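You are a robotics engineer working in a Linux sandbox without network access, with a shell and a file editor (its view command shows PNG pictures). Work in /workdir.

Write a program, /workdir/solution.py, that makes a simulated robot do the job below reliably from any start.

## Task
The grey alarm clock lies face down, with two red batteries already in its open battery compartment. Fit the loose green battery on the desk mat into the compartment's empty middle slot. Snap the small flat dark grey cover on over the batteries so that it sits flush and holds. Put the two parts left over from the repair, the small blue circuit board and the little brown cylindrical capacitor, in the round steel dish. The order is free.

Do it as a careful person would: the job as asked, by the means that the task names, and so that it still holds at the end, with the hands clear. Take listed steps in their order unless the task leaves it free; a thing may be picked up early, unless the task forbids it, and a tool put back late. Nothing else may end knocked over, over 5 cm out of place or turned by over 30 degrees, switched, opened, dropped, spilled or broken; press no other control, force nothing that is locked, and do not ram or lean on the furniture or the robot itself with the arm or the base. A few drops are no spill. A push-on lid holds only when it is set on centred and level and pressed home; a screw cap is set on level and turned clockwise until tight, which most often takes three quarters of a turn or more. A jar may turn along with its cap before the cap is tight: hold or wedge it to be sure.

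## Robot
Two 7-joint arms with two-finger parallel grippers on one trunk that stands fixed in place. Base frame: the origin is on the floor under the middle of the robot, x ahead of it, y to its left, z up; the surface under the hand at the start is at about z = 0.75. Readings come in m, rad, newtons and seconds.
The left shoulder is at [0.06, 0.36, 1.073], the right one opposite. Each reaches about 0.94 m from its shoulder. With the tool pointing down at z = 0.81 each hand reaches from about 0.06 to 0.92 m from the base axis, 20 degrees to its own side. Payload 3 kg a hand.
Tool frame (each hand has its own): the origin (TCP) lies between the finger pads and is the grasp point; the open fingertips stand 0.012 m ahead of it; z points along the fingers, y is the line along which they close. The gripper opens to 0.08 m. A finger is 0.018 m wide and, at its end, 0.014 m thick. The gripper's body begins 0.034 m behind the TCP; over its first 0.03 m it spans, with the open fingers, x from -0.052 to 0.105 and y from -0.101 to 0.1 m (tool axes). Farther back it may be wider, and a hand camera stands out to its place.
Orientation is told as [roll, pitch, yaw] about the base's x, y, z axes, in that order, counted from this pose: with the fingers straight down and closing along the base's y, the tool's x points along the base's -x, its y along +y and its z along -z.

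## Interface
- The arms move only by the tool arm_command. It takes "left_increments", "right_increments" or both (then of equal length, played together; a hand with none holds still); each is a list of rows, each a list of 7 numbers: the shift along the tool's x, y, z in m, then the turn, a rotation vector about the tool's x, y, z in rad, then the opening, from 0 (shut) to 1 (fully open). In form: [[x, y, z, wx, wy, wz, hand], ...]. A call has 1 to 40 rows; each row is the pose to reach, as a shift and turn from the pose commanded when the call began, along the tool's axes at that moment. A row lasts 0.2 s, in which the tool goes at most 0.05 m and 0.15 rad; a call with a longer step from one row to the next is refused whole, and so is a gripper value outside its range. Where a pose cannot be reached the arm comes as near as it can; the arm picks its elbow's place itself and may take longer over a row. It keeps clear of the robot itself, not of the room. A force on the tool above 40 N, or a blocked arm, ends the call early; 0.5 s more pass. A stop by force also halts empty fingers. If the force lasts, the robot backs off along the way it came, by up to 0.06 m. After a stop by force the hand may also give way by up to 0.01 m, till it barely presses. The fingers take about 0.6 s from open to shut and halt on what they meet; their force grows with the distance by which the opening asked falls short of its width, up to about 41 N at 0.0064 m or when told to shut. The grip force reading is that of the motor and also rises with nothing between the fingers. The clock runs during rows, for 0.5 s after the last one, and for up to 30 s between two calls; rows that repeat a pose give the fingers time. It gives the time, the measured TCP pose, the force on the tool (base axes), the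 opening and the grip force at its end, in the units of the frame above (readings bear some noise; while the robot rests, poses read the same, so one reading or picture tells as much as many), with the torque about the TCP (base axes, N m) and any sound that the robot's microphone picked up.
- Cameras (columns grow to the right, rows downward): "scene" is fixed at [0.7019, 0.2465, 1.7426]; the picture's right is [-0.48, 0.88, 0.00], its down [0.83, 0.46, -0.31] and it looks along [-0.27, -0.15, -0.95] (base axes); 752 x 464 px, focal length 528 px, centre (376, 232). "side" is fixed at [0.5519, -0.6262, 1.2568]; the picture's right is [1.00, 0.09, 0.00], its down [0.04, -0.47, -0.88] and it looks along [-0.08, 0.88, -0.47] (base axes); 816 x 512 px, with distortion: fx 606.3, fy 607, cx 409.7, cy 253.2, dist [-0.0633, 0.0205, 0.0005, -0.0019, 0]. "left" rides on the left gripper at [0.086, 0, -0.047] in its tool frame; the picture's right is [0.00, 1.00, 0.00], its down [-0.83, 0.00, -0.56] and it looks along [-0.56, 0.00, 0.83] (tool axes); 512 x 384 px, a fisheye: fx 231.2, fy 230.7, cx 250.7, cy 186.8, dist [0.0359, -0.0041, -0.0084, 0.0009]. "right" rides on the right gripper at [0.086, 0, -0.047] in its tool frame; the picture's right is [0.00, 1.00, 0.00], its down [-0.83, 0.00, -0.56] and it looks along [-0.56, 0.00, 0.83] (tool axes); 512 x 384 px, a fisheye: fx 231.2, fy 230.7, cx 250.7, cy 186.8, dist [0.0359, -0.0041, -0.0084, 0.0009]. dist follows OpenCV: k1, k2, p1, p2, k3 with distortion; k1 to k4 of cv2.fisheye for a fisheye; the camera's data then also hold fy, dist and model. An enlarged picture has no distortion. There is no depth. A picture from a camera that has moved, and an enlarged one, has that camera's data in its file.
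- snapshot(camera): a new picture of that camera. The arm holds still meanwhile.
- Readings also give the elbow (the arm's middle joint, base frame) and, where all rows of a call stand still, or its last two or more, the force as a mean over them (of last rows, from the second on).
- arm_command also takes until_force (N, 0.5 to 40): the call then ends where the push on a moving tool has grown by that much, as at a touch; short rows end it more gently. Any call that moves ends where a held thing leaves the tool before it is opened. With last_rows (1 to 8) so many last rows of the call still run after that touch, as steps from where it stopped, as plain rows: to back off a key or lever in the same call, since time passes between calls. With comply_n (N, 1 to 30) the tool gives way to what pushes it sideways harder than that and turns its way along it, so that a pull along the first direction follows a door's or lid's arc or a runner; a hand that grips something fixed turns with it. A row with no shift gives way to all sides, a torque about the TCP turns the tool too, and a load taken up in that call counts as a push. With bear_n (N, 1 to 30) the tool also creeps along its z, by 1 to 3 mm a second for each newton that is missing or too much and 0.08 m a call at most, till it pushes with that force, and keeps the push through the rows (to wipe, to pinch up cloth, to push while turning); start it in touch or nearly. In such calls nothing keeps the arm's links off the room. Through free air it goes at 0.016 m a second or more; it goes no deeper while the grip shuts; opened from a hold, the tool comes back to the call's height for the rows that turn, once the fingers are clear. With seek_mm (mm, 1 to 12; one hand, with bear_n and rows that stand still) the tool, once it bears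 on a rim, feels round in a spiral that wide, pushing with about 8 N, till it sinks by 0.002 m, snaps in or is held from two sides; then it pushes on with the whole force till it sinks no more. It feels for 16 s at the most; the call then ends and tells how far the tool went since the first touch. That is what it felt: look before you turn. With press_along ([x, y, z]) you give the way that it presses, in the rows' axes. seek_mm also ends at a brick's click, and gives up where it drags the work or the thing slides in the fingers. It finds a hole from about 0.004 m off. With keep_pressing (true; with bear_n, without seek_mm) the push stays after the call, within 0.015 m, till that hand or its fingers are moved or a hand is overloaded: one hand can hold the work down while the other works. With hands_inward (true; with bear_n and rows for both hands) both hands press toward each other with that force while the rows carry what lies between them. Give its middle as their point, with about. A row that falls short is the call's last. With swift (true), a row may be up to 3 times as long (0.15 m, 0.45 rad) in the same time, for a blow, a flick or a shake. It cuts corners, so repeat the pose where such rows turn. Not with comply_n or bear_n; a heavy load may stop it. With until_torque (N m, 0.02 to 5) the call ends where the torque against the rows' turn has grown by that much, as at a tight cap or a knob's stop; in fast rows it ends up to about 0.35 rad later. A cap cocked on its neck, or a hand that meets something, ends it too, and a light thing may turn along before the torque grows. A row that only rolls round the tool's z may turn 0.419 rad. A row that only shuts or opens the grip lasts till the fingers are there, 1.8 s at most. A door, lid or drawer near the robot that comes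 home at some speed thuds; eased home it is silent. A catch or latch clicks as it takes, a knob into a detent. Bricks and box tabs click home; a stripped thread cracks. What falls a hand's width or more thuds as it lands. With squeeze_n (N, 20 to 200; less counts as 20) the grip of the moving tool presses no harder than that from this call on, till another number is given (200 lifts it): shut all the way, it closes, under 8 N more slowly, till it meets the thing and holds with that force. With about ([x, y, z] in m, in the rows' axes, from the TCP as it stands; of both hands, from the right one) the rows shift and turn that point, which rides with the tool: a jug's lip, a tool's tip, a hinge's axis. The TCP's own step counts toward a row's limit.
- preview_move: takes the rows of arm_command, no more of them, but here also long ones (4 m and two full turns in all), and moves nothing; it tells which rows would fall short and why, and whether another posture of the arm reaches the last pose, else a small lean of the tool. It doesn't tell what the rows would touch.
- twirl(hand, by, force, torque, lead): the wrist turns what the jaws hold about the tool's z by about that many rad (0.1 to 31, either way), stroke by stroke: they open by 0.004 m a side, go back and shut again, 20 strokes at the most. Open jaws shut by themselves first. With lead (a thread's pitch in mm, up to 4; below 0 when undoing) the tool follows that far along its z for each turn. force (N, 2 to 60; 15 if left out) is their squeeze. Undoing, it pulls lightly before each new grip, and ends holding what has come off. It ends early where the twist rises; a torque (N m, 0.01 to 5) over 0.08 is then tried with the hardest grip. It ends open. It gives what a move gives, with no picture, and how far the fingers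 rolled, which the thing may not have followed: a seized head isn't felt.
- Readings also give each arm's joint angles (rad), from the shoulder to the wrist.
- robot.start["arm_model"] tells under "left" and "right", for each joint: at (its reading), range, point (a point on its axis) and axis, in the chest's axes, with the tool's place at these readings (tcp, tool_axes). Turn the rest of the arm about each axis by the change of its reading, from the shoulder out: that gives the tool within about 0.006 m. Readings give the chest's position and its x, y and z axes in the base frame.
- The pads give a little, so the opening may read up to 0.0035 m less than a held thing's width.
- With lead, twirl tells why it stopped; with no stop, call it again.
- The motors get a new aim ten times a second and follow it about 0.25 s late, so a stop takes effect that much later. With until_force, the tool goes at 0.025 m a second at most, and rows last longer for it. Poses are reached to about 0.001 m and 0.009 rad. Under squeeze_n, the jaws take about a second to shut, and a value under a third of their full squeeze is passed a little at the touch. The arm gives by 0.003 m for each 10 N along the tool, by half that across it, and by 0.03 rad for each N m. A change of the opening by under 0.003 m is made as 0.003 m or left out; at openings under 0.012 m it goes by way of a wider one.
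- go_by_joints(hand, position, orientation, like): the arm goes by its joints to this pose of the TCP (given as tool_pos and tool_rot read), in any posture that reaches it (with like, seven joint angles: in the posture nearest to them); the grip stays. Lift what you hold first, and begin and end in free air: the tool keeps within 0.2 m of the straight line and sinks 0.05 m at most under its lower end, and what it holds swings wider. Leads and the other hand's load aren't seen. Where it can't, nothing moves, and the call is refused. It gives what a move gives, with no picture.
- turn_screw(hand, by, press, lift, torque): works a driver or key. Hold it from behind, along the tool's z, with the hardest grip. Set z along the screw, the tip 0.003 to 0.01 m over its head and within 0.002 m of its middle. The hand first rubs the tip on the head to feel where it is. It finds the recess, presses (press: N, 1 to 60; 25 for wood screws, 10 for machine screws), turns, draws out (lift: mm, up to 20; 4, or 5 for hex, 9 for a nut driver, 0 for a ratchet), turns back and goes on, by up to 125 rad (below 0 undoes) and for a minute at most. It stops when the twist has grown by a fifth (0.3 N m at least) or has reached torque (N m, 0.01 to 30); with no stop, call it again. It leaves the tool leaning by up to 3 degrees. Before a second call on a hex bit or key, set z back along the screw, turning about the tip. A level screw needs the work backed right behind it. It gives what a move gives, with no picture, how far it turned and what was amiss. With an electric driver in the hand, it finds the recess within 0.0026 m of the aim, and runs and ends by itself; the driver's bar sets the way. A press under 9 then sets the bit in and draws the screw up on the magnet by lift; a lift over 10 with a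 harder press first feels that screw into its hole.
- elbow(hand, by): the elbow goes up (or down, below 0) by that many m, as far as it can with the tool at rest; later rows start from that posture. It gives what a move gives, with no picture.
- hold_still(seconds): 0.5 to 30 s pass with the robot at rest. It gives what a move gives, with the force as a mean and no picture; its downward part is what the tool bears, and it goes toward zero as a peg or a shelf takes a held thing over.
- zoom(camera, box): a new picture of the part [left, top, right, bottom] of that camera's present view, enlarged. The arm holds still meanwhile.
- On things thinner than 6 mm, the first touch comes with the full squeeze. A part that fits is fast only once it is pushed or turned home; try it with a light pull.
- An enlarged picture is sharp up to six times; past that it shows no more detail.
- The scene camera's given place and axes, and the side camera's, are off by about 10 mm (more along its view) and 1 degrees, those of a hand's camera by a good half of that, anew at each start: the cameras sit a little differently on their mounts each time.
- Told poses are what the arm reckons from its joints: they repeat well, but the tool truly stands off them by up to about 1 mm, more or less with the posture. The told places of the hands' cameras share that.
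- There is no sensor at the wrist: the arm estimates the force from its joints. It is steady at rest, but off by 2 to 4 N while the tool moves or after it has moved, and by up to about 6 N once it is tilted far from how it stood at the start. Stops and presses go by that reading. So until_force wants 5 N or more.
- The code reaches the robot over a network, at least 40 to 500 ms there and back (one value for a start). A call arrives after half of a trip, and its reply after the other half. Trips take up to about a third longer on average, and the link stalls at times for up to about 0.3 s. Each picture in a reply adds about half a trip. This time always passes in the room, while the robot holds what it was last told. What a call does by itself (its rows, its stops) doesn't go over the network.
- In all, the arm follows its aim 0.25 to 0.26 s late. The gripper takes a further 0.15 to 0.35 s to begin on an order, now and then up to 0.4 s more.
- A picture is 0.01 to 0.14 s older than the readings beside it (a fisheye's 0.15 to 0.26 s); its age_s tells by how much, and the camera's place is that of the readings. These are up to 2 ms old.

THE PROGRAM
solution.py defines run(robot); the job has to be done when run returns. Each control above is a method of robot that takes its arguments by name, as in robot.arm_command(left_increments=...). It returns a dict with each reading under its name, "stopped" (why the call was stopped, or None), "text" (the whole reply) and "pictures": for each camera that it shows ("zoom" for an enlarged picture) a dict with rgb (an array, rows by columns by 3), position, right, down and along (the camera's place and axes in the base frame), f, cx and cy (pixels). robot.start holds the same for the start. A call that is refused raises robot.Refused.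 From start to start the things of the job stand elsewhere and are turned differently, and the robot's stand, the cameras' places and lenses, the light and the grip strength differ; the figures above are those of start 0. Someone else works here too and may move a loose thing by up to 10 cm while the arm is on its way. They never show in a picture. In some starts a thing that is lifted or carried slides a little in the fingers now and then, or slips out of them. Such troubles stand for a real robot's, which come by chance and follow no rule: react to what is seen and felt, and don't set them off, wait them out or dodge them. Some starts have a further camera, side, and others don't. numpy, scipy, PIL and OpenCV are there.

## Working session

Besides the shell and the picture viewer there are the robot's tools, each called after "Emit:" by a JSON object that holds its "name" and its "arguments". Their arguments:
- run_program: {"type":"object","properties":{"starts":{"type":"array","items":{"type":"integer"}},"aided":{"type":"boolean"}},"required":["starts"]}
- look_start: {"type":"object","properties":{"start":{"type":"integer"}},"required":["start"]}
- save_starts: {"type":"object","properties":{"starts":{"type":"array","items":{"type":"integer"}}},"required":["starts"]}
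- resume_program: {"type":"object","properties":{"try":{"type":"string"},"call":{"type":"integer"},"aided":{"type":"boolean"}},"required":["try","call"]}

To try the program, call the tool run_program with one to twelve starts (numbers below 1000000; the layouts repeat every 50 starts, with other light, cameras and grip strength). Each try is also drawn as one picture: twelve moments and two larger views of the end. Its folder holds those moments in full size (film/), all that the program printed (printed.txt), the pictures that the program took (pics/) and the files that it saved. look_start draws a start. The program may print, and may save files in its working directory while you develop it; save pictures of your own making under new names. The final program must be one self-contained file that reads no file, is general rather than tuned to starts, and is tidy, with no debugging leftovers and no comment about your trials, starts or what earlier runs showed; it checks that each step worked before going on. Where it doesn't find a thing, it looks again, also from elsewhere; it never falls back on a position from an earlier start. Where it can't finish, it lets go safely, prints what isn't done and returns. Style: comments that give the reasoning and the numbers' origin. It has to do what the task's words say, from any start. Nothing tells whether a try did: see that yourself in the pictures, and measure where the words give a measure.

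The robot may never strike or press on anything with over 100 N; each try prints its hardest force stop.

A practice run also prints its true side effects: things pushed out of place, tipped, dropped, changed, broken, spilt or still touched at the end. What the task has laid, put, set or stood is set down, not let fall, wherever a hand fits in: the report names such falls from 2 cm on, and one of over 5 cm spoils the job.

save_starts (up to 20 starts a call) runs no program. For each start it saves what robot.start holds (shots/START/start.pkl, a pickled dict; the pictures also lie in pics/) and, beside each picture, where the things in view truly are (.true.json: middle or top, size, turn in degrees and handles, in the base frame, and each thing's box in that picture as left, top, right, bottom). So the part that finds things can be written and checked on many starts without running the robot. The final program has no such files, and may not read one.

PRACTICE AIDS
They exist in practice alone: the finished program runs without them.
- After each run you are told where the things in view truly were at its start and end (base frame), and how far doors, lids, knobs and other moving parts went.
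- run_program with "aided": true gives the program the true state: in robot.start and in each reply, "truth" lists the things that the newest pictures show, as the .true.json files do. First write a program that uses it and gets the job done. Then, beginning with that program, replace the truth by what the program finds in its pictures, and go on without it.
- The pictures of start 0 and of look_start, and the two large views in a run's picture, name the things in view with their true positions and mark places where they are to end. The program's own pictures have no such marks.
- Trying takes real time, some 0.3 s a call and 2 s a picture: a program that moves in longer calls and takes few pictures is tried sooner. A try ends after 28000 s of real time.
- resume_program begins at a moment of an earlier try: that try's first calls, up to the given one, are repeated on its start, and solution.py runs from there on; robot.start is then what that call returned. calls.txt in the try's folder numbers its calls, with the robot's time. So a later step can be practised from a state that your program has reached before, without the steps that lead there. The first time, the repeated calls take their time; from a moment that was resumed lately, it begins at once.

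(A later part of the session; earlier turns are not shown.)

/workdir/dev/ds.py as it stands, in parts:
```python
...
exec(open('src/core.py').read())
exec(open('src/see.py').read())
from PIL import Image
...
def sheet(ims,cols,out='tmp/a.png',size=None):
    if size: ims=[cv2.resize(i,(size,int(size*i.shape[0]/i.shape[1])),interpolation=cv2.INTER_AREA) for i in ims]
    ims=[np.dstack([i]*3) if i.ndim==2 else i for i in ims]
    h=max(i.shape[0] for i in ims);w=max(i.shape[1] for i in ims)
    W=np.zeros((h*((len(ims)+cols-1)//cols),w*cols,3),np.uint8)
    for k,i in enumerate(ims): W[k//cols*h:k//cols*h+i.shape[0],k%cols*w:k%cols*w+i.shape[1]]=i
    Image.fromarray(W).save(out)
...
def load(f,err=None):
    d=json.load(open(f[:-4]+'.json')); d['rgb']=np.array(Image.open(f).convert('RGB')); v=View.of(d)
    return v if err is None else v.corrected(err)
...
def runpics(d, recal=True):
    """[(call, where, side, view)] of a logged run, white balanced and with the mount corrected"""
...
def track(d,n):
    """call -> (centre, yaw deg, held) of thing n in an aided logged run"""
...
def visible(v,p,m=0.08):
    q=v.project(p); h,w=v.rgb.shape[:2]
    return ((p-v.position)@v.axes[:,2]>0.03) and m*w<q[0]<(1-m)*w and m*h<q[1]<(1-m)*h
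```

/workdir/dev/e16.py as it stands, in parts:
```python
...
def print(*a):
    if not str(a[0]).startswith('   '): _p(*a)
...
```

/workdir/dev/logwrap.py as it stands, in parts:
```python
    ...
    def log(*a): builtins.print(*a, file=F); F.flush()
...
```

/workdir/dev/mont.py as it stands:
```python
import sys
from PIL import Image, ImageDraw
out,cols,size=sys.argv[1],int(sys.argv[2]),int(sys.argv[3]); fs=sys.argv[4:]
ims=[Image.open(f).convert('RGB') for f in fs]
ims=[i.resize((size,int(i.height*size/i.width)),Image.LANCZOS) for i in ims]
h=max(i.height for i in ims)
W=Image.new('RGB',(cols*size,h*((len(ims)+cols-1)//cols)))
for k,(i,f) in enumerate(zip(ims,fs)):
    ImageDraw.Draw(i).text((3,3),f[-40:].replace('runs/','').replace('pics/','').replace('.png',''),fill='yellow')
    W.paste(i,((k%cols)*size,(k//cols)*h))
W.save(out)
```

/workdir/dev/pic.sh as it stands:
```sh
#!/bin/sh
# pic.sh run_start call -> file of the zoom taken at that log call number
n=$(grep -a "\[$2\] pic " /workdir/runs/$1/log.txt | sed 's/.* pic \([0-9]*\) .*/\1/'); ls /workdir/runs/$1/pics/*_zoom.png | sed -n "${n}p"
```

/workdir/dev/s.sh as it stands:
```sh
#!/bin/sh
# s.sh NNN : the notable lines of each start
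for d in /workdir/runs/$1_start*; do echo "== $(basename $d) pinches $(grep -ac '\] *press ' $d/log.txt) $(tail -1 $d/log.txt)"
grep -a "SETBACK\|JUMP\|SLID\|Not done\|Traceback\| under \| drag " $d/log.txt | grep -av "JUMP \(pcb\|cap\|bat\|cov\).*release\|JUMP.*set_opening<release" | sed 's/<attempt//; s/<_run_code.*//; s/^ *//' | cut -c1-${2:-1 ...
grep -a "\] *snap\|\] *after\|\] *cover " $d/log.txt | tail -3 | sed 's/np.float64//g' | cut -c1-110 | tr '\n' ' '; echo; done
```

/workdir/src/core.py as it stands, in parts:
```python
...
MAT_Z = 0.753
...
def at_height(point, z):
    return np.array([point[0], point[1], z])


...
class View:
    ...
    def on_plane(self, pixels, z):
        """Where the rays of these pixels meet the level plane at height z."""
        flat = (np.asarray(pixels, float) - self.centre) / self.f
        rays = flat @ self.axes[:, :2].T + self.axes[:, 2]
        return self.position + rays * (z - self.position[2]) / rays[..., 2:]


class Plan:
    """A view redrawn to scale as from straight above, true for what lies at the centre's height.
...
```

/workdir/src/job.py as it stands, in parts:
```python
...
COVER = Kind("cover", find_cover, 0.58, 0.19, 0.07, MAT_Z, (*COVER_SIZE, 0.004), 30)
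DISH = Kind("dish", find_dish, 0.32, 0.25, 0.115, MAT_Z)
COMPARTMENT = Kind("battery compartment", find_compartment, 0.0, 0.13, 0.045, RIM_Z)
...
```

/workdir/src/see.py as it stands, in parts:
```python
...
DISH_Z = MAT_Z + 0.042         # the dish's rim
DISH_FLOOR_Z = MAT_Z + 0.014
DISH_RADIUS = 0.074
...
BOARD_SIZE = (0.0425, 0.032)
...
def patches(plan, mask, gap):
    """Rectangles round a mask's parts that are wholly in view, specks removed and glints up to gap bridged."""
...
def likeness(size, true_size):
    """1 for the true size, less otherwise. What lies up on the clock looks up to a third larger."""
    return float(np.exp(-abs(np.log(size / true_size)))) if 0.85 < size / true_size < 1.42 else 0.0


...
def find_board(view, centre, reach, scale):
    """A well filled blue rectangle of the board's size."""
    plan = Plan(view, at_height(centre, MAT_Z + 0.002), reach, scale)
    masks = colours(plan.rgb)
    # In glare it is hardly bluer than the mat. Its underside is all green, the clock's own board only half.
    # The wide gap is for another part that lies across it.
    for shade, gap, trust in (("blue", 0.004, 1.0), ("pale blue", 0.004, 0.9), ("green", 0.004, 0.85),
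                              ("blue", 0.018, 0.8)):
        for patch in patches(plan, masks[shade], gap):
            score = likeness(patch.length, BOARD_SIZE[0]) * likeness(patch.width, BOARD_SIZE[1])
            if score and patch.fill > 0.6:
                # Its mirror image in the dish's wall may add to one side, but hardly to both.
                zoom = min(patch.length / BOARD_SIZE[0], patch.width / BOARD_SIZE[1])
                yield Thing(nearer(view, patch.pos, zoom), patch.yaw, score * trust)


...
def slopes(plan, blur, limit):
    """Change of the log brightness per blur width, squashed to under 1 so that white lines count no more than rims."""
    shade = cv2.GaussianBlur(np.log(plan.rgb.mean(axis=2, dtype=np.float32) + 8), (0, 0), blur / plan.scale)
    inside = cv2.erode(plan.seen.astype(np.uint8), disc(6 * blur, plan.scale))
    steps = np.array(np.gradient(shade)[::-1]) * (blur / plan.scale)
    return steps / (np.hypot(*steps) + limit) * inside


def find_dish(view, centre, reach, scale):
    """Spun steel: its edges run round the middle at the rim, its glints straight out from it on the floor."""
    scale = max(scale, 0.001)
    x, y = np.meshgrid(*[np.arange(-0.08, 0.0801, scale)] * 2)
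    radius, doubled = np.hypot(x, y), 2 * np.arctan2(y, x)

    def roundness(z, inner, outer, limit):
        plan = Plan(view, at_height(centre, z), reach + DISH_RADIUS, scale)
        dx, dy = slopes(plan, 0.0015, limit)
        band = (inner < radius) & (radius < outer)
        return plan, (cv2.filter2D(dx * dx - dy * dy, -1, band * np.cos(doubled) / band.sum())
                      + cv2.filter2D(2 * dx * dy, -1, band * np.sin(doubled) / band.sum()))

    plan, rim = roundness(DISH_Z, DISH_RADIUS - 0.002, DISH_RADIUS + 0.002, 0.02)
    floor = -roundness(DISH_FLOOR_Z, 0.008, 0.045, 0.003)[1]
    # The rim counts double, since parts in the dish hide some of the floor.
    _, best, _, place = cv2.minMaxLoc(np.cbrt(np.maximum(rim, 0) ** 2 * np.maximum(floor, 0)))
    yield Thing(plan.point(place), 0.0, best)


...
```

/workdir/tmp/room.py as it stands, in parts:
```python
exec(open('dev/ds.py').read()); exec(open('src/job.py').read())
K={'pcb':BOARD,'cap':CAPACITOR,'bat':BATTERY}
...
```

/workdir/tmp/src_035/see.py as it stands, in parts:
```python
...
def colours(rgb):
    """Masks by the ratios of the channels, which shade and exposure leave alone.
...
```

```bash
cd /workdir; dev/s.sh 041 130; grep -a "^ *\[\(2[89]\|3[0-9]\|4[0-9]\|5[0-9]\)\]" runs/041_start2024/log.txt | sed 's/ J \[.*//; s/<put_in_dish//; s/<attempt//' | cut -c1-170
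```

```text
== 041_start2007 pinches 2 calls 236 pics 56 t 381.8 cpu 21
[220]    snap snap 26 [-4.4  2.9 23.2] 0.7953 0.7937 [222]    after 0.7941 [226]    cover [ 0.2 -1.7] -0.0 0.7934 0.82 
== 041_start2008 pinches 2 calls 257 pics 64 t 419.9 cpu 25
[31] t41.4 JUMP pcb [0.505, -0.133, 0.757] 27.0 0 [0.753, 0.761] from [0.487, -0.153, 0.757] settle<pick<put_in_dish
[32] t42.2 JUMP pcb [0.544, -0.09, 0.757] 27.0 0 [0.753, 0.761] from [0.505, -0.133, 0.757] settle<pick<put_in_dish
[33] SETBACK Set the circuit board is no longer where it was
[241]    snap snap 26 [-4.1  1.5 19.3] 0.7949 0.7931 [243]    after 0.7936 [247]    cover [-1.6 -0.1] 0.1 0.7934 0.82 
== 041_start2009 pinches 2 calls 233 pics 56 t 438.0 cpu 22
[217]    snap snap 17 [-4.3  0.9 11.2] 0.7951 0.7937 [219]    after 0.7941 [223]    cover [-0.4 -0.9] 0.1 0.7934 0.82 
== 041_start2010 pinches 2 calls 233 pics 56 t 405.9 cpu 22
[217]    snap snap 20 [-3.  -0.3 12.8] 0.7951 0.7938 [219]    after 0.7939 [223]    cover [-0.  -1.1] -0.3 0.7934 0.81 
== 041_start2020 pinches 2 calls 249 pics 62 t 466.1 cpu 23
[233]    snap snap 23 [-3.7  2.8 18.9] 0.7957 0.7943 [235]    after 0.7946 [239]    cover [-0.9 -0.4] 0.0 0.7944 0.83 
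== 041_start2022 pinches 2 calls 259 pics 60 t 411.4 cpu 24
[149] t225.5 SLID bat [11.4  0.1  9.2  0.3  4.  -0.3  9.2] [0.485, -0.046, 0.807] [0.801, 0.814] rise<pick<take_battery<lay_batter
[243]    snap snap 20 [-2.6  2.7 12.8] 0.7952 0.7938 [245]    after 0.794 [249]    cover [-0.4 -0.5] 0.2 0.7934 0.81 
== 041_start2023 pinches 2 calls 269 pics 60 t 459.4 cpu 23
[73] t121.0 SLID cap [10.4 -0.6  6.9  0.1  0.   0.1 11.3] [0.695, -0.041, 0.81] [0.804, 0.816] settle<carry<put_in_dish
[250]    snap snap 26 [-4.   3.6 18.8] 0.7952 0.7933 [252]    after 0.7936 [256]    cover [-0.7 -0. ] 0.5 0.7935 0.83 
== 041_start2024 pinches 2 calls 283 pics 67 t 441.7 cpu 25
[38] SETBACK Set stopped in row 3 (right hand): the held thing left the tool; the commanded pose is now the
[58] t83.4 JUMP pcb [0.672, -0.129, 0.771] -63.0 0 [0.767, 0.775] from [0.477, -0.16, 0.808] settle<carry<put_in_dish
[58] SETBACK Set stopped in row 20 (right hand): the held thing left the tool; the commanded pose is now th
[87] SETBACK Set the dish is no longer where it was
[171] t251.6 SLID bat [-11.5  -1.3   6.4   0.2   0.    0.    9.2] [0.611, 0.298, 0.809] [0.804, 0.814] settle<carry<approach_slot<
[265]    snap snap 23 [-4.3  1.7 16.8] 0.7944 0.793 [267]    after 0.7934 [271]    cover [-1.1 -1.3] 0.4 0.7935 0.79 
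== 041_start2025 pinches 2 calls 269 pics 69 t 433.7 cpu 24
[31] t42.0 JUMP pcb [0.552, -0.197, 0.757] 70.0 0 [0.753, 0.761] from [0.55, -0.143, 0.757] settle<pick<put_in_dish
[33] SETBACK Set the circuit board is no longer where it was
[52] SETBACK Set the circuit board is no longer where it was
[161] t246.0 SLID bat [10.   1.   8.7 -0.5  4.  -0.1  9.4] [0.599, 0.175, 0.807] [0.8, 0.814] settle<carry<approach_slot<lay_batte
[253]    snap snap 20 [-4.1  0.8 13.9] 0.7949 0.7935 [255]    after 0.7938 [259]    cover [-0.   0.1] -0.4 0.7935 0.79 
== 041_start2026 pinches 2 calls 246 pics 61 t 381.1 cpu 21
[32] SETBACK Set the circuit board is no longer where it was
[230]    snap snap 20 [-4.4  2.3 14. ] 0.7952 0.7937 [232]    after 0.7938 [236]    cover [ 0.7 -0.6] 0.6 0.7944 0.83 
== 041_start2027 pinches 2 calls 240 pics 57 t 377.4 cpu 22
[135] t199.0 SLID bat [-10.7  -0.4   9.5   0.2  26.   22.7   9. ] [0.552, 0.218, 0.809] [0.795, 0.824] settle<lay_battery<fit_batt
[224]    snap snap 20 [-0.6 -0.9 12. ] 0.7952 0.7937 [226]    after 0.794 [230]    cover [-1.5 -0. ] -0.1 0.7934 0.82 
== 041_start2028 pinches 2 calls 263 pics 63 t 426.1 cpu 34
[39] t51.5 SLID pcb [-1.2 -0.  13.2 -0.4  1.   0.  31.1] [0.682, -0.029, 0.804] [0.8, 0.808] settle<carry<put_in_dish
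[126] t192.8 SLID bat [-11.5   0.3  11.7   0.3   9.   -0.4   9. ] [0.607, 0.325, 0.806] [0.798, 0.815] settle<carry<approach_slot<
[201] SETBACK Set stopped in row 3 (left hand): the held thing left the tool; the commanded pose is now the 
[247]    snap snap 23 [-3.4  1.6 18.4] 0.7952 0.7939 [249]    after 0.7942 [253]    cover [-1.  -0.5] -0.5 0.7934 0.81 
      [28] mv obstacles<pick right [0.4207, -0.0958, 0.9075] [ 0.1 16.1 96.7] w 0.08 gf 0.0 F [0.6, 0.0, -1.1] 
      [29] pic 12 picture<obstacles<pick [ 0.428 -0.164  0.978]
[29]    grasp circuit board [ 0.4788 -0.158   0.755 ] turn 0 open 0.038 True room 0.0403 floor 0.753
      [30] mv pick right [0.4799, -0.1587, 0.8645] [ 0.3 -0.1 95.5] w 0.0377 gf 0.0 F [1.4, 0.5, -0.5] 
      [31] mv settle<pick right [0.4783, -0.1571, 0.8161] [-0.3 -0.2 95. ] w 0.0377 gf 0.1 F [0.5, 0.6, -0.5] 
      [32] mv settle<pick right [0.4788, -0.158, 0.816] [ 0.1  0.4 95.5] w 0.0377 gf 0.1 F [-0.3, 0.0, 0.3] 
      [33] pic 13 picture<glance<pick [ 0.487 -0.243  0.865]
[33]    glance circuit board (array([-0.5,  4.4,  0. ]), np.float64(0.0), 0.93)
      [34] mv touch<pick right [0.4787, -0.1576, 0.7768] [ 0.1  0.4 95.6] w 0.0377 gf 0.0 F [-0.4, -0.3, 0.9] 
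      [35] mv touch<pick right [0.4794, -0.1585, 0.7657] [ 0.1  0.4 95.5] w 0.0377 gf 0.0 F [-0.4, -0.1, 2.1] stop
[35]    touch 0.7537
      [36] mv pick right [0.4781, -0.1576, 0.7656] [ 0.1 -0.1 95.6] w 0.0377 gf 0.1 F [-0.4, 0.2, 0.0] 
      [37] mv pick right [0.4781, -0.1576, 0.7656] [ 0.2 -0.1 95.5] w 0.031 gf 17.2 F [-0.6, 0.0, -0.3] 
    [37] t50.0 held pcb [ 0.4  0.1  8.6  0.5  0.  -0.1 31. ] [0.478, -0.158, 0.757] [0.753, 0.761] pick
      [38] mv rise<pick right [0.4781, -0.1585, 0.8169] [-0.1 -0.2 95.4] w 0.0262 gf 0.0 F [0.4, 0.3, -1.4] stop
    [38] ODD rise<pick ['stopped in row 3 (right hand): the held thing left the tool; the commanded pose is now the measured one']
[38] SETBACK Set stopped in row 3 (right hand): the held thing left the tool; the commanded pose is now the
      [39] mv rise<let_go right [0.4779, -0.1589, 0.8647] [-0.3 -0.3 95.4] w 0.0 gf 3.4 F [1.1, 0.5, -0.3] 
      [40] mv look<close_look<locate right [0.7541, -0.1642, 0.9322] [ -0.3  16.  -44.2] w 0.0 gf 2.9 F [-0.8, -0.8, 0.1] 
      [41] mv look<close_look<locate right [0.754, -0.1643, 0.9322] [ -0.3  16.  -44.2] w 0.0 gf 3.0 F [0.1, 0.2, 0.6] 
      [42] pic 14 picture<look<close_look<locate [ 0.704 -0.116  1.002]
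      [43] mv look<close_look<locate right [0.4721, -0.0896, 0.9079] [-0.2 16.  95. ] w 0.0 gf 2.8 F [-0.2, -0.9, -1.3] 
      [44] pic 15 picture<look<close_look<locate [ 0.478 -0.159  0.978]
      [45] mv look<obstacles<pick right [0.4716, -0.091, 0.9077] [ 0.3 16.  95.5] w 0.0 gf 3.3 F [0.3, -0.2, -0.3] 
      [46] pic 16 picture<look<obstacles<pick [ 0.478 -0.16   0.978]
      [47] mv obstacles<pick right [0.4217, -0.0966, 0.9072] [-0.1 16.  95.3] w 0.0 gf 3.5 F [0.1, 0.6, -1.0] 
      [48] pic 17 picture<obstacles<pick [ 0.428 -0.166  0.977]
[48]    grasp circuit board [ 0.4775 -0.1599  0.755 ] turn 0 open 0.038 True room 0.0668 floor 0.753
      [49] mv pick right [0.4774, -0.1608, 0.8657] [-0.2  0.2 95.7] w 0.038 gf 0.0 F [0.5, -0.3, -1.4] 
      [50] mv settle<pick right [0.4773, -0.1587, 0.8156] [ 0.4 -0.2 95.2] w 0.038 gf 0.0 F [0.4, -0.1, 0.3] 
      [51] mv settle<pick right [0.4773, -0.16, 0.8163] [-0.1 -0.3 95.2] w 0.038 gf 0.0 F [1.2, 0.1, -0.7] 
      [52] pic 18 picture<glance<pick [ 0.484 -0.245  0.864]
[52]    glance circuit board (array([-0.4,  4.9,  0. ]), np.float64(0.1), 0.93)
      [53] mv touch<pick right [0.4774, -0.1595, 0.7762] [-0.1 -0.3 95.2] w 0.038 gf 0.1 F [0.7, -0.4, 0.0] 
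      [54] mv touch<pick right [0.4779, -0.16, 0.7655] [-0.1 -0.3 95.2] w 0.038 gf 0.1 F [-0.1, 0.2, 1.0] stop
[54]    touch 0.7535
      [55] mv pick right [0.4768, -0.1604, 0.7659] [-0.2  0.2 95.2] w 0.038 gf 0.1 F [-0.7, 0.1, 0.1] 
      [56] mv pick right [0.4768, -0.1595, 0.7657] [-0.2  0.2 95.2] w 0.031 gf 17.8 F [-0.1, -0.8, 0.0] 
    [56] t77.4 held pcb [-0.6  0.8  8.7 -0.2  0.   0.2 31. ] [0.476, -0.159, 0.757] [0.753, 0.761] pick
      [57] mv rise<pick right [0.4769, -0.1602, 0.8164] [-0.1  0.2 95.2] w 0.031 gf 17.3 F [0.8, -0.2, -1.4] 
    [57] t78.6 held pcb [-0.2 -0.1  8.4 -0.2  0.   0.2 31. ] [0.477, -0.16, 0.808] [0.804, 0.811] rise<pick
      [58] mv settle<carry right [0.6876, -0.1191, 0.8168] [  0.    0.2 -58.6] w 0.0112 gf 0.0 F [-0.5, 0.5, 0.4] stop
    [58] t83.4 JUMP pcb [0.672, -0.129, 0.771] -63.0 0 [0.767, 0.775] from [0.477, -0.16, 0.808] settle<carry
    [58] ODD settle<carry ['stopped in row 20 (right hand): the held thing left the tool; the commanded pose is now the measured one']
[58] SETBACK Set stopped in row 20 (right hand): the held thing left the tool; the commanded pose is now th
      [59] mv rise<let_go right [0.6875, -0.119, 0.8654] [ -0.1   0.2 -58.6] w 0.0 gf 3.3 F [-0.7, 0.7, -0.4] 
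```

```bash
cd /workdir; grep -a "glance" runs/041_start2025/log.txt runs/041_start2026/log.txt runs/041_start2024/log.txt | grep -v " pic " | sed 's/np.float64//g' | cut -c10-140 | head -30;  python3 dev/mont.py tmp/a.png 4 380 $(dev/pic.sh 041_start2025 52) $(dev/pic.sh 041_start2026 32) $(dev/pic.sh 041_start2024 87) $(dev/pic.sh 041_start2025 33)
```

```text
start2025/log.txt:[33]    glance circuit board None
start2025/log.txt:[52]    glance circuit board None
start2025/log.txt:[65]    glance circuit board None
start2025/log.txt:[73]    glance dish (array([-3., -1., 28.]), (0.0), 0.25)
start2025/log.txt:[97]    glance capacitor (array([-1.7,  2.7, 11.2]), (0.0), (0.87))
start2025/log.txt:[105]    glance dish (array([-3., -1., 28.]), (0.0), 0.28)
start2025/log.txt:[154]    glance battery (array([-0.3,  0.8,  5.6]), (0.1), 0.94)
start2025/log.txt:[162]    glance battery compartment (array([0.1, 0.1, 0. ]), (-0.2), 0.86)
start2025/log.txt:[228]    glance cover (array([-0.6, -1.5,  0. ]), (0.0), 0.65)
start2025/log.txt:[236]    glance battery compartment (array([ 0.1, -0.7,  0. ]), (-0.1), 0.67)
start2026/log.txt:[32]    glance circuit board None
start2026/log.txt:[45]    glance circuit board None
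start2026/log.txt:[53]    glance dish (array([ 0., -2., 28.]), (0.0), 0.24)
start2026/log.txt:[75]    glance capacitor (array([-1.6, -0.7,  8. ]), (0.4), (0.92))
start2026/log.txt:[83]    glance dish (array([ 3.,  0., 28.]), (0.0), 0.26)
start2026/log.txt:[131]    glance battery (array([-0.3,  0.3,  5.4]), (-0.4), 0.95)
start2026/log.txt:[139]    glance battery compartment (array([0.4, 0.4, 0. ]), (0.1), 0.8)
start2026/log.txt:[205]    glance cover (array([-0.3, -0.6,  0. ]), (0.0), 0.66)
start2026/log.txt:[213]    glance battery compartment (array([0.2, 0.6, 0. ]), (-0.1), 0.62)
start2024/log.txt:[33]    glance circuit board (array([-0.5,  4.4,  0. ]), (0.0), 0.93)
start2024/log.txt:[52]    glance circuit board (array([-0.4,  4.9,  0. ]), (0.1), 0.93)
start2024/log.txt:[79]    glance capacitor (array([-1.6,  1.7,  9.5]), (3.8), (0.83))
start2024/log.txt:[87]    glance dish (array([ -94., -104.,   28.]), (0.0), 0.19)
start2024/log.txt:[106]    glance capacitor (array([-3.4,  0.3, 10.6]), (0.6), (0.79))
start2024/log.txt:[114]    glance dish (array([ -95., -106.,   28.]), (0.0), 0.17)
start2024/log.txt:[163]    glance battery (array([0.4, 0.9, 5.8]), (-0.1), 0.94)
start2024/log.txt:[172]    glance battery compartment (array([-0.4,  0.4,  0. ]), (-0.0), 0.84)
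start2024/log.txt:[239]    glance cover (array([ 0. , -0.9,  0. ]), (0.5), 0.64)
start2024/log.txt:[247]    glance battery compartment (array([-0.1,  0.1,  0. ]), (-0.7), 0.77)
```

View /workdir/tmp/a.png

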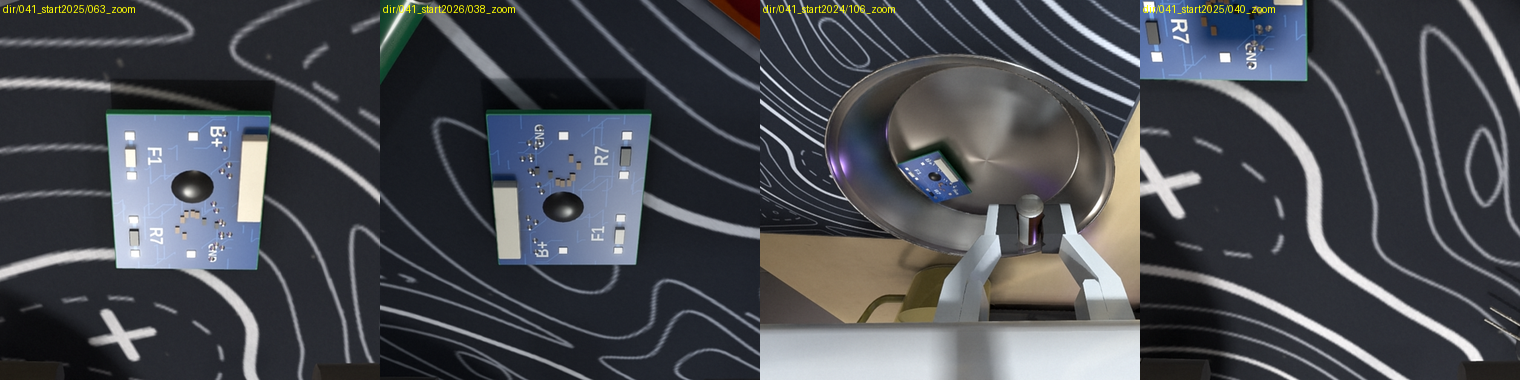

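```bash
cd /workdir; cat > dev/e19.py <<'E'
exec(open('dev/ds.py').read())
for d in ('runs/041_start2024','runs/041_start2025','runs/041_start2026'):
  P=runpics(d); T=track(d,'dish'); B=track(d,'pcb')
  for c,w,s,v,*_ in P:
    if 'glance<put_in_dish' in w:
        p=T(c)[1]; r=next(find_dish(v,at_height(p,MAT_Z),0.04,0.0002)); print(d,c,np.round((r.pos-p)[:2]*1000),round(r.score,2))
    if 'glance<pick<put' in w and c in (52,32,45,65):
        p=B(c)[1]; plan=Plan(v,at_height(p,0.755),0.012,0.0004); q=plan.rgb.reshape(-1,3)+3.
        print('  board',c,np.percentile(q[:,2]/q[:,0],[25,50,75]).round(2),np.percentile(q[:,2]/q[:,1],[25,50,75]).round(2),np.median(q,0))
        plan=Plan(v,at_height(p+[0.035,0,0],0.755),0.008,0.0004); q=plan.rgb.reshape(-1,3)+3.
        print('  mat',c,np.percentile(q[:,2]/q[:,0],[25,50,75]).round(2),np.percentile(q[:,2]/q[:,1],[25,50,75]).round(2),np.median(q,0))
E
python3 dev/e19.py | grep -v fit; python3 dev/ev2.py dish | tail; python3 - <<'E'
def sub(f,a,b):
    s=open(f).read(); assert s.count(a)==1,(f,a,s.count(a)); open(f,'w').write(s.replace(a,b))
sub('src/see.py','''        return plan, (cv2.filter2D(dx * dx - dy * dy, -1, band * np.cos(doubled) / band.sum())
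                      + cv2.filter2D(2 * dx * dy, -1, band * np.sin(doubled) / band.sum()))
''','''        return plan, sum(cv2.filter2D(edges, -1, band * wave(doubled) / band.sum(), borderType=cv2.BORDER_CONSTANT)
                         for edges, wave in ((dx * dx - dy * dy, np.cos), (2 * dx * dy, np.sin)))
''')
E
python3 dev/e19.py | grep runs; python3 dev/ev2.py dish | tail
```

```text
  board 52 [2.23 3.02 3.31] [1.59 1.77 1.82] [ 45.  77. 138.]
  mat 52 [1.08 1.27 1.31] [1.05 1.15 1.18] [36. 40. 47.]
runs/041_start2024 87 [ -93. -106.] 0.18
runs/041_start2024 114 [ -92. -107.] 0.17
  board 52 [1.21 1.33 1.48] [1.14 1.2  1.28] [147. 163. 199.]
  mat 52 [1.21 1.22 1.24] [1.13 1.16 1.16] [42. 45. 52.]
  board 65 [1.21 1.33 1.47] [1.14 1.2  1.28] [150. 168. 204.]
  mat 65 [1.2  1.23 1.23] [1.13 1.15 1.16] [43. 46. 53.]
runs/041_start2025 73 [-3. -2.] 0.25
runs/041_start2025 105 [-3. -2.] 0.28
  board 32 [1.23 1.37 1.6 ] [1.14 1.22 1.36] [ 97. 111. 143.]
  mat 32 [1.25 1.27 1.3 ] [1.14 1.15 1.18] [31. 34. 39.]
  board 45 [1.24 1.38 1.62] [1.15 1.23 1.36] [ 93. 107. 138.]
  mat 45 [1.25 1.28 1.3 ] [1.14 1.16 1.18] [30. 33. 38.]
runs/041_start2026 53 [ 2. -2.] 0.24
runs/041_start2026 83 [3. 1.] 0.26
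dish [(('close', 'hit'), 85), (('close', 'miss'), 34), (('wide', 'hit'), 55), (('wide', 'miss'), 6)] 15
('close', 'false') 2 score [0.07 0.07 0.07 0.07 0.07] err [0. 0. 0.]
('close', 'hit') 117 score [0.08 0.1  0.44 0.54 0.56] err [ 1.4  7.1 21.9]
('wide', 'hit') 81 score [0.21 0.26 0.38 0.54 0.6 ] err [1.8 2.5 3.8]
runs/041_start2024 87 [-16.  15.] 0.14
runs/041_start2024 114 [-17.  14.] 0.13
runs/041_start2025 73 [-3. -2.] 0.25
runs/041_start2025 105 [-3. -2.] 0.28
runs/041_start2026 53 [ 2. -2.] 0.24
runs/041_start2026 83 [3. 1.] 0.26
dish [(('close', 'hit'), 85), (('close', 'miss'), 34), (('wide', 'hit'), 55), (('wide', 'miss'), 6)] 15
('close', 'false') 2 score [0.07 0.07 0.07 0.07 0.07] err [0. 0. 0.]
('close', 'hit') 117 score [0.08 0.1  0.44 0.54 0.56] err [ 1.4  7.1 21.9]
('wide', 'hit') 81 score [0.21 0.26 0.38 0.54 0.6 ] err [1.8 2.5 3.8]
```

```bash
cd /workdir; cat > dev/e19.py <<'E'
exec(open('dev/ds.py').read())
ims=[]
def parts(view,centre,reach=0.04,scale=0.001):
    x, y = np.meshgrid(*[np.arange(-0.08, 0.0801, scale)] * 2)
    radius, doubled = np.hypot(x, y), 2 * np.arctan2(y, x)
    def roundness(z, inner, outer, limit):
        plan = Plan(view, at_height(centre, z), reach + DISH_RADIUS, scale)
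        dx, dy = slopes(plan, 0.0015, limit)
        band = (inner < radius) & (radius < outer)
        return plan, sum(cv2.filter2D(edges, -1, band * wave(doubled) / band.sum(), borderType=cv2.BORDER_CONSTANT)
                         for edges, wave in ((dx * dx - dy * dy, np.cos), (2 * dx * dy, np.sin)))
    p1,rim=roundness(DISH_Z, DISH_RADIUS - 0.002, DISH_RADIUS + 0.002, 0.02)
    p2,fl=roundness(DISH_FLOOR_Z, 0.008, 0.045, 0.003)
    return p1,rim,p2,-fl
for d in ('runs/041_start2024','runs/041_start2025'):
  P=runpics(d); T=track(d,'dish')
  for c,w,s,v,*_ in P:
    if 'glance<put_in_dish' in w and c in(87,105):
        p=T(c)[1]; p1,rim,p2,fl=parts(v,p)
        m=int(p1.middle); print(c,rim.max(),rim[m-5:m+6,m-5:m+6].max(),fl.max(),fl[m-5:m+6,m-5:m+6].max())
        a=p1.rgb.copy(); cv2.circle(a,(m,m),74,(255,0,0),1); b=p2.rgb.copy(); cv2.circle(b,(m,m),45,(255,0,0),1)
        ims+=[a,np.uint8(np.clip(rim*500,0,255)),b,np.uint8(np.clip(fl*500,0,255))]
sheet(ims,4,size=380)
E
python3 dev/e19.py
```

```text
87 0.3548118 0.3548118 0.25982952 0.0513257
105 0.37239045 0.37239045 0.22027265 0.21447566
```

View /workdir/tmp/a.png

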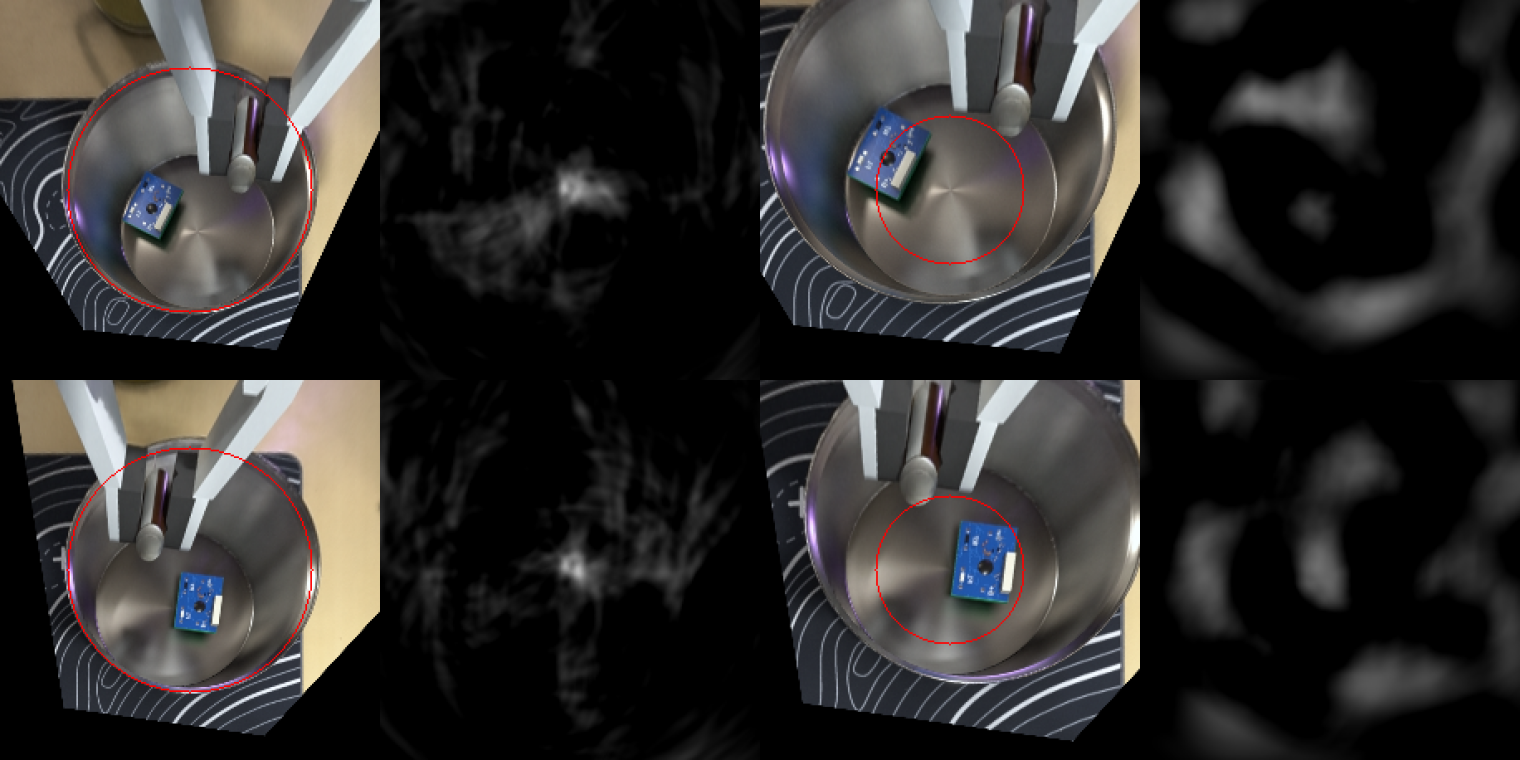

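```bash
cd /workdir; cat > dev/e20.py <<'E'
exec(open('dev/ds.py').read())
from multiprocessing import Pool
def maps(view,centre,reach,scale=0.001):
    x, y = np.meshgrid(*[np.arange(-0.08, 0.0801, scale)] * 2)
    radius, doubled = np.hypot(x, y), 2 * np.arctan2(y, x)
    def roundness(z, inner, outer, limit):
        plan = Plan(view, at_height(centre, z), reach + DISH_RADIUS, scale)
        dx, dy = slopes(plan, 0.0015, limit)
        band = (inner < radius) & (radius < outer)
        return plan, sum(cv2.filter2D(edges, -1, band * wave(doubled) / band.sum(), borderType=cv2.BORDER_CONSTANT)
                         for edges, wave in ((dx * dx - dy * dy, np.cos), (2 * dx * dy, np.sin)))
    p1,rim=roundness(DISH_Z, DISH_RADIUS - 0.002, DISH_RADIUS + 0.002, 0.02)
    p2,fl=roundness(DISH_FLOOR_Z, 0.008, 0.045, 0.003)
    return p1.centre,p1.middle,rim.astype(np.float16),(-fl).astype(np.float16)
def job(d):
    cv2.setNumThreads(1); out=[]
    P=runpics(d); T=track(d,'dish'); B=track(d,'pcb'); C=track(d,'cap')
    for c,w,s,v,*_ in P:
        if s!='right' or 'calibration' in w or 'obstacles' in w or 'glance<pick' in w: continue
        p=T(c)[1]; mid=v.on_plane(np.array(v.rgb.shape[1::-1])/2,MAT_Z); n=sum(np.linalg.norm((X(c)[1]-p)[:2])<0.06 and not X(c)[3] for X in (B,C))
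        if 'glance<put_in_dish' in w: out.append((d,c,'glance',n,p,maps(v,p,0.04)))
        elif v.position[2]>1.03: out.append((d,c,'wide',n,p,maps(v,mid,0.25)))
        elif abs(v.position[2]-1.002)<0.012: out.append((d,c,'close',n,p,maps(v,mid,0.06)))
        elif np.linalg.norm((mid-p)[:2])>0.1: out.append((d,c,'other',n,p,maps(v,mid,0.06)))
    return out
if __name__=='__main__':
    with Pool(4) as pool: R=sum(pool.map(job,sorted(glob.glob('runs/04[01]_*'))),[])
    pickle.dump(R,open('tmp/dishmaps.pkl','wb')); print(len(R))
E
nproc; time python3 dev/e20.py | grep -v fit; cat > dev/e21.py <<'E'
import pickle,numpy as np,cv2
from collections import defaultdict
R=pickle.load(open('tmp/dishmaps.pkl','rb'))
for off in (0,0.03,0.06,0.1):
  S=defaultdict(list)
  for d,c,k,n,p,(centre,mid,rim,fl) in R:
    sc=np.cbrt(np.maximum(rim.astype(np.float32),0)**2*np.maximum(fl.astype(np.float32),off))
    q=(p-centre)[:2]/0.001+mid; y,x=np.indices(sc.shape); r=np.hypot(x-q[0],y-q[1])
    if (r<12).any() and k!='other':
        i=np.argmax(np.where(r<12,sc,-1)); S[k,n if k!='wide' else 0,'true'].append((sc.flat[i],r.flat[i]))
    S[k,0,'false'].append((np.where(r>(15 if k=='glance' else 60),sc,0).max(),0))
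    if k=='glance': S[k,0,'margin'].append((np.where(r<15,sc,0).max()-np.where(r>15,sc,0).max(),0))
  print('off',off)
  for k,v in sorted(S.items()): v=np.array(v); print('  ',k,len(v),np.percentile(v[:,0],[0,5,50,95,100]).round(2),np.percentile(v[:,1],[50,100]).round(0))
E
python3 dev/e21.py
```

```text
2
332
off 0
   ('close', 0, 'false') 132 [0.06 0.1  0.13 0.19 0.21] [0. 0.]
   ('close', np.int64(0), 'true') 117 [0.   0.13 0.44 0.55 0.58] [ 1. 12.]
   ('close', np.int64(1), 'true') 14 [0.42 0.42 0.45 0.51 0.51] [1. 3.]
   ('glance', 0, 'false') 39 [0.11 0.12 0.14 0.2  0.21] [0. 0.]
   ('glance', 0, 'margin') 39 [-0.01  0.05  0.12  0.19  0.2 ] [0. 0.]
   ('glance', np.int64(0), 'true') 36 [0.2  0.23 0.27 0.32 0.33] [4. 8.]
   ('glance', 1, 'true') 3 [0.12 0.12 0.12 0.28 0.3 ] [4. 8.]
   ('other', 0, 'false') 50 [0.05 0.07 0.09 0.12 0.14] [0. 0.]
   ('wide', 0, 'false') 111 [0.15 0.16 0.2  0.22 0.24] [0. 0.]
   ('wide', 0, 'true') 111 [0.   0.19 0.39 0.56 0.62] [ 2. 12.]
off 0.03
   ('close', 0, 'false') 132 [0.07 0.1  0.13 0.19 0.21] [0. 0.]
   ('close', np.int64(0), 'true') 117 [0.   0.13 0.44 0.55 0.58] [ 1. 12.]
   ('close', np.int64(1), 'true') 14 [0.42 0.42 0.45 0.51 0.51] [1. 3.]
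   ('glance', 0, 'false') 39 [0.11 0.12 0.14 0.2  0.21] [0. 0.]
   ('glance', 0, 'margin') 39 [0.02 0.05 0.12 0.19 0.2 ] [0. 0.]
   ('glance', np.int64(0), 'true') 36 [0.2  0.23 0.27 0.32 0.33] [4. 8.]
   ('glance', 1, 'true') 3 [0.15 0.15 0.16 0.28 0.3 ] [3. 3.]
   ('other', 0, 'false') 50 [0.07 0.07 0.09 0.12 0.14] [0. 0.]
   ('wide', 0, 'false') 111 [0.15 0.16 0.2  0.22 0.24] [0. 0.]
   ('wide', 0, 'true') 111 [0.04 0.19 0.39 0.56 0.62] [2. 4.]
off 0.06
   ('close', 0, 'false') 132 [0.07 0.1  0.13 0.19 0.21] [0. 0.]
   ('close', np.int64(0), 'true') 117 [0.   0.13 0.44 0.55 0.58] [ 1. 12.]
   ('close', np.int64(1), 'true') 14 [0.42 0.42 0.45 0.51 0.51] [1. 3.]
   ('glance', 0, 'false') 39 [0.11 0.12 0.15 0.2  0.21] [0. 0.]
   ('glance', 0, 'margin') 39 [0.05 0.05 0.12 0.19 0.2 ] [0. 0.]
   ('glance', np.int64(0), 'true') 36 [0.21 0.23 0.27 0.32 0.33] [4. 7.]
   ('glance', 1, 'true') 3 [0.19 0.19 0.2  0.29 0.3 ] [3. 3.]
   ('other', 0, 'false') 50 [0.08 0.09 0.1  0.13 0.14] [0. 0.]
   ('wide', 0, 'false') 111 [0.16 0.17 0.2  0.22 0.24] [0. 0.]
   ('wide', 0, 'true') 111 [0.05 0.19 0.39 0.56 0.62] [2. 4.]
off 0.1
   ('close', 0, 'false') 132 [0.08 0.12 0.14 0.19 0.21] [0. 0.]
   ('close', np.int64(0), 'true') 117 [0.   0.13 0.44 0.55 0.58] [ 1. 12.]
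   ('close', np.int64(1), 'true') 14 [0.42 0.42 0.45 0.51 0.51] [1. 3.]
   ('glance', 0, 'false') 39 [0.13 0.14 0.16 0.2  0.21] [0. 0.]
   ('glance', 0, 'margin') 39 [0.05 0.06 0.11 0.18 0.19] [0. 0.]
   ('glance', np.int64(0), 'true') 36 [0.22 0.23 0.27 0.32 0.33] [4. 7.]
   ('glance', 1, 'true') 3 [0.23 0.23 0.23 0.29 0.3 ] [3. 3.]
   ('other', 0, 'false') 50 [0.1  0.1  0.12 0.14 0.15] [0. 0.]
   ('wide', 0, 'false') 111 [0.17 0.19 0.22 0.24 0.25] [0. 0.]
   ('wide', 0, 'true') 111 [0.06 0.21 0.39 0.56 0.62] [2. 4.]
real	0m49.523s
user	1m29.964s
sys	0m3.955s
```

```bash
cd /workdir; cat > dev/e22.py <<'E'
import pickle,numpy as np,cv2,re
R=pickle.load(open('tmp/dishmaps.pkl','rb'))
v=[]
for d,c,k,n,p,(centre,mid,rim,fl) in R:
    if k!='close': continue
    sc=np.cbrt(np.maximum(rim.astype(np.float32),0)**2*np.maximum(fl.astype(np.float32),0.08))
    q=(p-centre)[:2]/0.001+mid; y,x=np.indices(sc.shape); r=np.hypot(x-q[0],y-q[1])
    if (r<12).any():
        i=np.argmax(np.where(r<12,sc,-1))
        w=re.search(r'\[%d\] pic \d+ (\S+)'%c,open(d+'/log.txt').read())[1]
        if 'calib' not in w and np.hypot(*(q-mid))<30: v.append((sc.flat[i],rim.flat[i],fl.flat[i],d[-4:],c,n))
        elif sc.flat[i]<0.3: print('  aside',d[-4:],c,w[:40],np.round(q-mid))
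v.sort(); print(len(v)); 
for x in v[:8]: print(x)
E
python3 dev/e22.py | cut -c1-150 | tail -22
```

```text
  aside 2025 25 picture<look<close_look<locate<put_in_di [129.  46.]
  aside 2025 38 picture<look<close_look<locate<put_in_di [133.  49.]
  aside 2025 44 picture<look<close_look<locate<put_in_di [130. 104.]
  aside 2025 57 picture<look<close_look<locate<put_in_di [131. 102.]
127
(np.float32(0.08425296), np.float16(0.0755), np.float16(0.1049), '2025', 264, 0)
(np.float32(0.10231222), np.float16(0.0833), np.float16(0.1543), '2025', 81, np.int64(0))
(np.float32(0.13544571), np.float16(0.146), np.float16(0.1166), '2025', 268, 0)
(np.float32(0.13675998), np.float16(0.1432), np.float16(0.12476), '2025', 112, 0)
(np.float32(0.37479943), np.float16(0.518), np.float16(0.1962), '2008', 250, 0)
(np.float32(0.3754141), np.float16(0.524), np.float16(0.1927), '2008', 254, 0)
(np.float32(0.38003135), np.float16(0.5303), np.float16(0.1952), '2008', 101, 0)
(np.float32(0.38281), np.float16(0.5117), np.float16(0.2142), '2003', 267, 0)
```

```bash
cd /workdir; grep -a "^ *\[\(2[0-7]\|7[6-9]\|8[0-5]\)\]" runs/041_start2025/log.txt | sed 's/ J \[.*//; s/<put_in_dish//; s/<attempt//' | cut -c1-150; grep -a "mount\| fit " runs/041_start2025/log.txt | cut -c1-200; python3 dev/mont.py tmp/a.png 4 380 $(dev/pic.sh 041_start2025 79) $(dev/pic.sh 041_start2025 81) $(dev/pic.sh 041_start2025 83) $(dev/pic.sh 041_start2025 25)
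```

```text
      [20] mv rise<look<close_look<locate right [0.4808, -0.0977, 0.8655] [  0.   16.1 129.4] w 0.0801 gf 0.2 F [0.5, -0.1, -1.7] 
      [21] mv look<close_look<locate right [0.7199, -0.1379, 0.9321] [ -0.4  16.2 -25. ] w 0.0801 gf 0.1 F [-1.0, 1.3, 1.1] 
      [22] mv look<close_look<locate right [0.7395, -0.1369, 0.9351] [ -0.1  16.4 -32.7] w 0.0801 gf 0.1 F [-0.7, -0.2, -0.3] 
      [23] pic 9 picture<look<close_look<locate [ 0.682 -0.1    1.003]
      [24] mv look<close_look<locate right [0.5765, -0.0785, 0.9102] [-0.4 15.7 70.3] w 0.0801 gf 0.0 F [0.2, 0.5, 0.2] 
      [25] pic 10 picture<look<close_look<locate [ 0.553 -0.143  0.976]
      [26] mv look<obstacles<pick right [0.5729, -0.0793, 0.9106] [ 0.1 16.  69.8] w 0.0801 gf 0.0 F [0.8, 1.1, -0.3] 
      [27] pic 11 picture<look<obstacles<pick [ 0.549 -0.144  0.978]
      [76] mv set_opening<release right [0.6966, -0.0987, 0.7793] [  0.    0.1 -82.5] w 0.0371 gf 0.1 F [-0.4, -0.7, -1.8] 
      [77] mv rise<release right [0.6958, -0.0987, 0.8048] [  0.    0.1 -82.5] w 0.0371 gf 0.1 F [-0.5, -0.1, -1.7] 
      [78] mv rise<look<close_look<locate right [0.6959, -0.098, 0.8642] [  0.    0.1 -82.5] w 0.0371 gf 0.1 F [-0.8, -0.8, 0.8] 
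      [79] mv look<close_look<locate right [0.6625, -0.0397, 0.9013] [ 0.2 13.2 61.8] w 0.0371 gf 0.0 F [-0.6, 0.2, -1.1] 
      [80] mv look<close_look<locate right [0.6888, -0.0318, 0.9108] [ 0.3 16.  97.3] w 0.0371 gf 0.0 F [0.5, 0.7, 0.9] 
      [81] pic 28 picture<look<close_look<locate [ 0.697 -0.1    0.978]
      [82] mv look<close_look<locate right [0.7375, -0.137, 0.9366] [  0.2  15.9 -31.9] w 0.0371 gf 0.0 F [1.5, -1.5, 0.5] 
      [83] pic 29 picture<look<close_look<locate [ 0.679 -0.101  1.003]
      [84] mv look<close_look<locate right [0.7368, -0.1342, 0.9365] [ -0.1  15.5 -32.3] w 0.0371 gf 0.0 F [-0.4, -0.9, 0.1] 
      [85] pic 30 picture<look<close_look<locate [ 0.678 -0.098  1.003]
[19]    fit 15 [0.09 0.19 0.33] [ -0.2  -3.4 -17.5   0.   -1.2  -9.4   1.3] [ -0.2  -3.4 -17.9  -0.6  -2.   -8.3   1.4] 1.3
[19]    mount right [-0.00016270106082195274, -0.003350453084179497, -0.017937852555920588, -0.0005799169898446231, -0.0019508635566976137, -0.008262338786995145]
[140]    fit 15 [0.13 0.25 0.44] [  1.6  -3.7   7.6  -5.   -4.8 -26.3  -0.4] [  1.9  -3.5   6.6  -4.9  -9.1 -13.4  -0.3] 1.6
[140]    mount left [0.0018561716196743515, -0.0034539222785252, 0.0066206609569969795, -0.00488358854127464, -0.009121637166427292, -0.013444712024154346]
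```

View /workdir/tmp/a.png

```text
read_image /workdir/tmp/a.png failed: ret.returncode=1, ret.stderr=b'convert: the picture is 1520x6840 pixels; each side may be at most 4096\n'
```

```bash
cd /workdir; python3 - <<'E'
def sub(f,a,b):
    s=open(f).read(); assert s.count(a)==1,(f,a,s.count(a)); open(f,'w').write(s.replace(a,b))
sub('src/see.py','''    # The rim counts double, since parts in the dish hide some of the floor.
    _, best, _, place = cv2.minMaxLoc(np.cbrt(np.maximum(rim, 0) ** 2 * np.maximum(floor, 0)))
''','''    # Parts in the dish spoil the floor's look, so the rim counts double and the floor never for nothing.
    _, best, _, place = cv2.minMaxLoc(np.cbrt(np.maximum(rim, 0) ** 2 * np.maximum(floor, 0.08)))
''')
sub('src/job.py','find_dish, 0.32,','find_dish, 0.3,')
E
cat > dev/e19.py <<'E'
exec(open('dev/ds.py').read())
# the board in glance views: which thresholds find it
import itertools
rows=[]
for d in sorted(glob.glob('runs/04[01]_*')):
  L=open(d+'/log.txt').read(); calls=[int(x) for x in re.findall(r'\[(\d+)\] +glance circuit board',L)]
  P=runpics(d); B=track(d,'pcb')
  for c,w,s,v,*_ in P:
    if c in calls:
        p=B(c)[1]
        if not visible(v,p,0.2): continue
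        plan=Plan(v,at_height(p,0.755),0.04,0.0002)
        r, g, b = np.moveaxis(cv2.GaussianBlur(plan.rgb.astype(np.float32), (0, 0), 0.8) + 3, -1, 0)
        m=colours(plan.rgb)
        out=[]
        for mask in (m['blue'],m['pale blue'],m['pale blue']|((b>110)&(b>1.15*r)&(b>1.1*g))):
            out.append(max([likeness(q.length,BOARD_SIZE[0])*likeness(q.width,BOARD_SIZE[1])*(q.fill>0.6) for q in patches(plan,mask,0.004)],default=0))
        print(d[5:],c,np.round(out,2))
E
python3 dev/e19.py
```

```text
040_start1019 33 [0.96 0.94 0.94]
040_start2000 54 [0.94 0.93 0.93]
040_start2001 33 [0.92 0.91 0.91]
040_start2002 33 [0.94 0.92 0.91]
040_start2003 35 [0.93 0.91 0.9 ]
040_start2004 32 [0.93 0.92 0.91]
040_start2004 53 [0.92 0.92 0.91]
040_start2005 32 [0.97 0.96 0.94]
040_start2006 33 [0.93 0.92 0.91]
041_start2007 32 [0.94 0.93 0.92]
041_start2008 52 [0.   0.95 0.94]
041_start2009 32 [0.94 0.93 0.92]
041_start2010 33 [0.97 0.95 0.94]
041_start2020 33 [0.95 0.94 0.93]
041_start2022 33 [0.93 0.92 0.91]
041_start2023 35 [0.93 0.92 0.92]
041_start2024 33 [0.93 0.92 0.91]
041_start2024 52 [0.93 0.92 0.91]
041_start2025 52 [0.   0.   0.93]
041_start2025 65 [0.   0.   0.93]
041_start2026 32 [0.   0.   0.78]
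041_start2026 45 [0.   0.   0.79]
041_start2027 32 [0.92 0.91 0.9 ]
041_start2028 33 [0.94 0.93 0.93]
```

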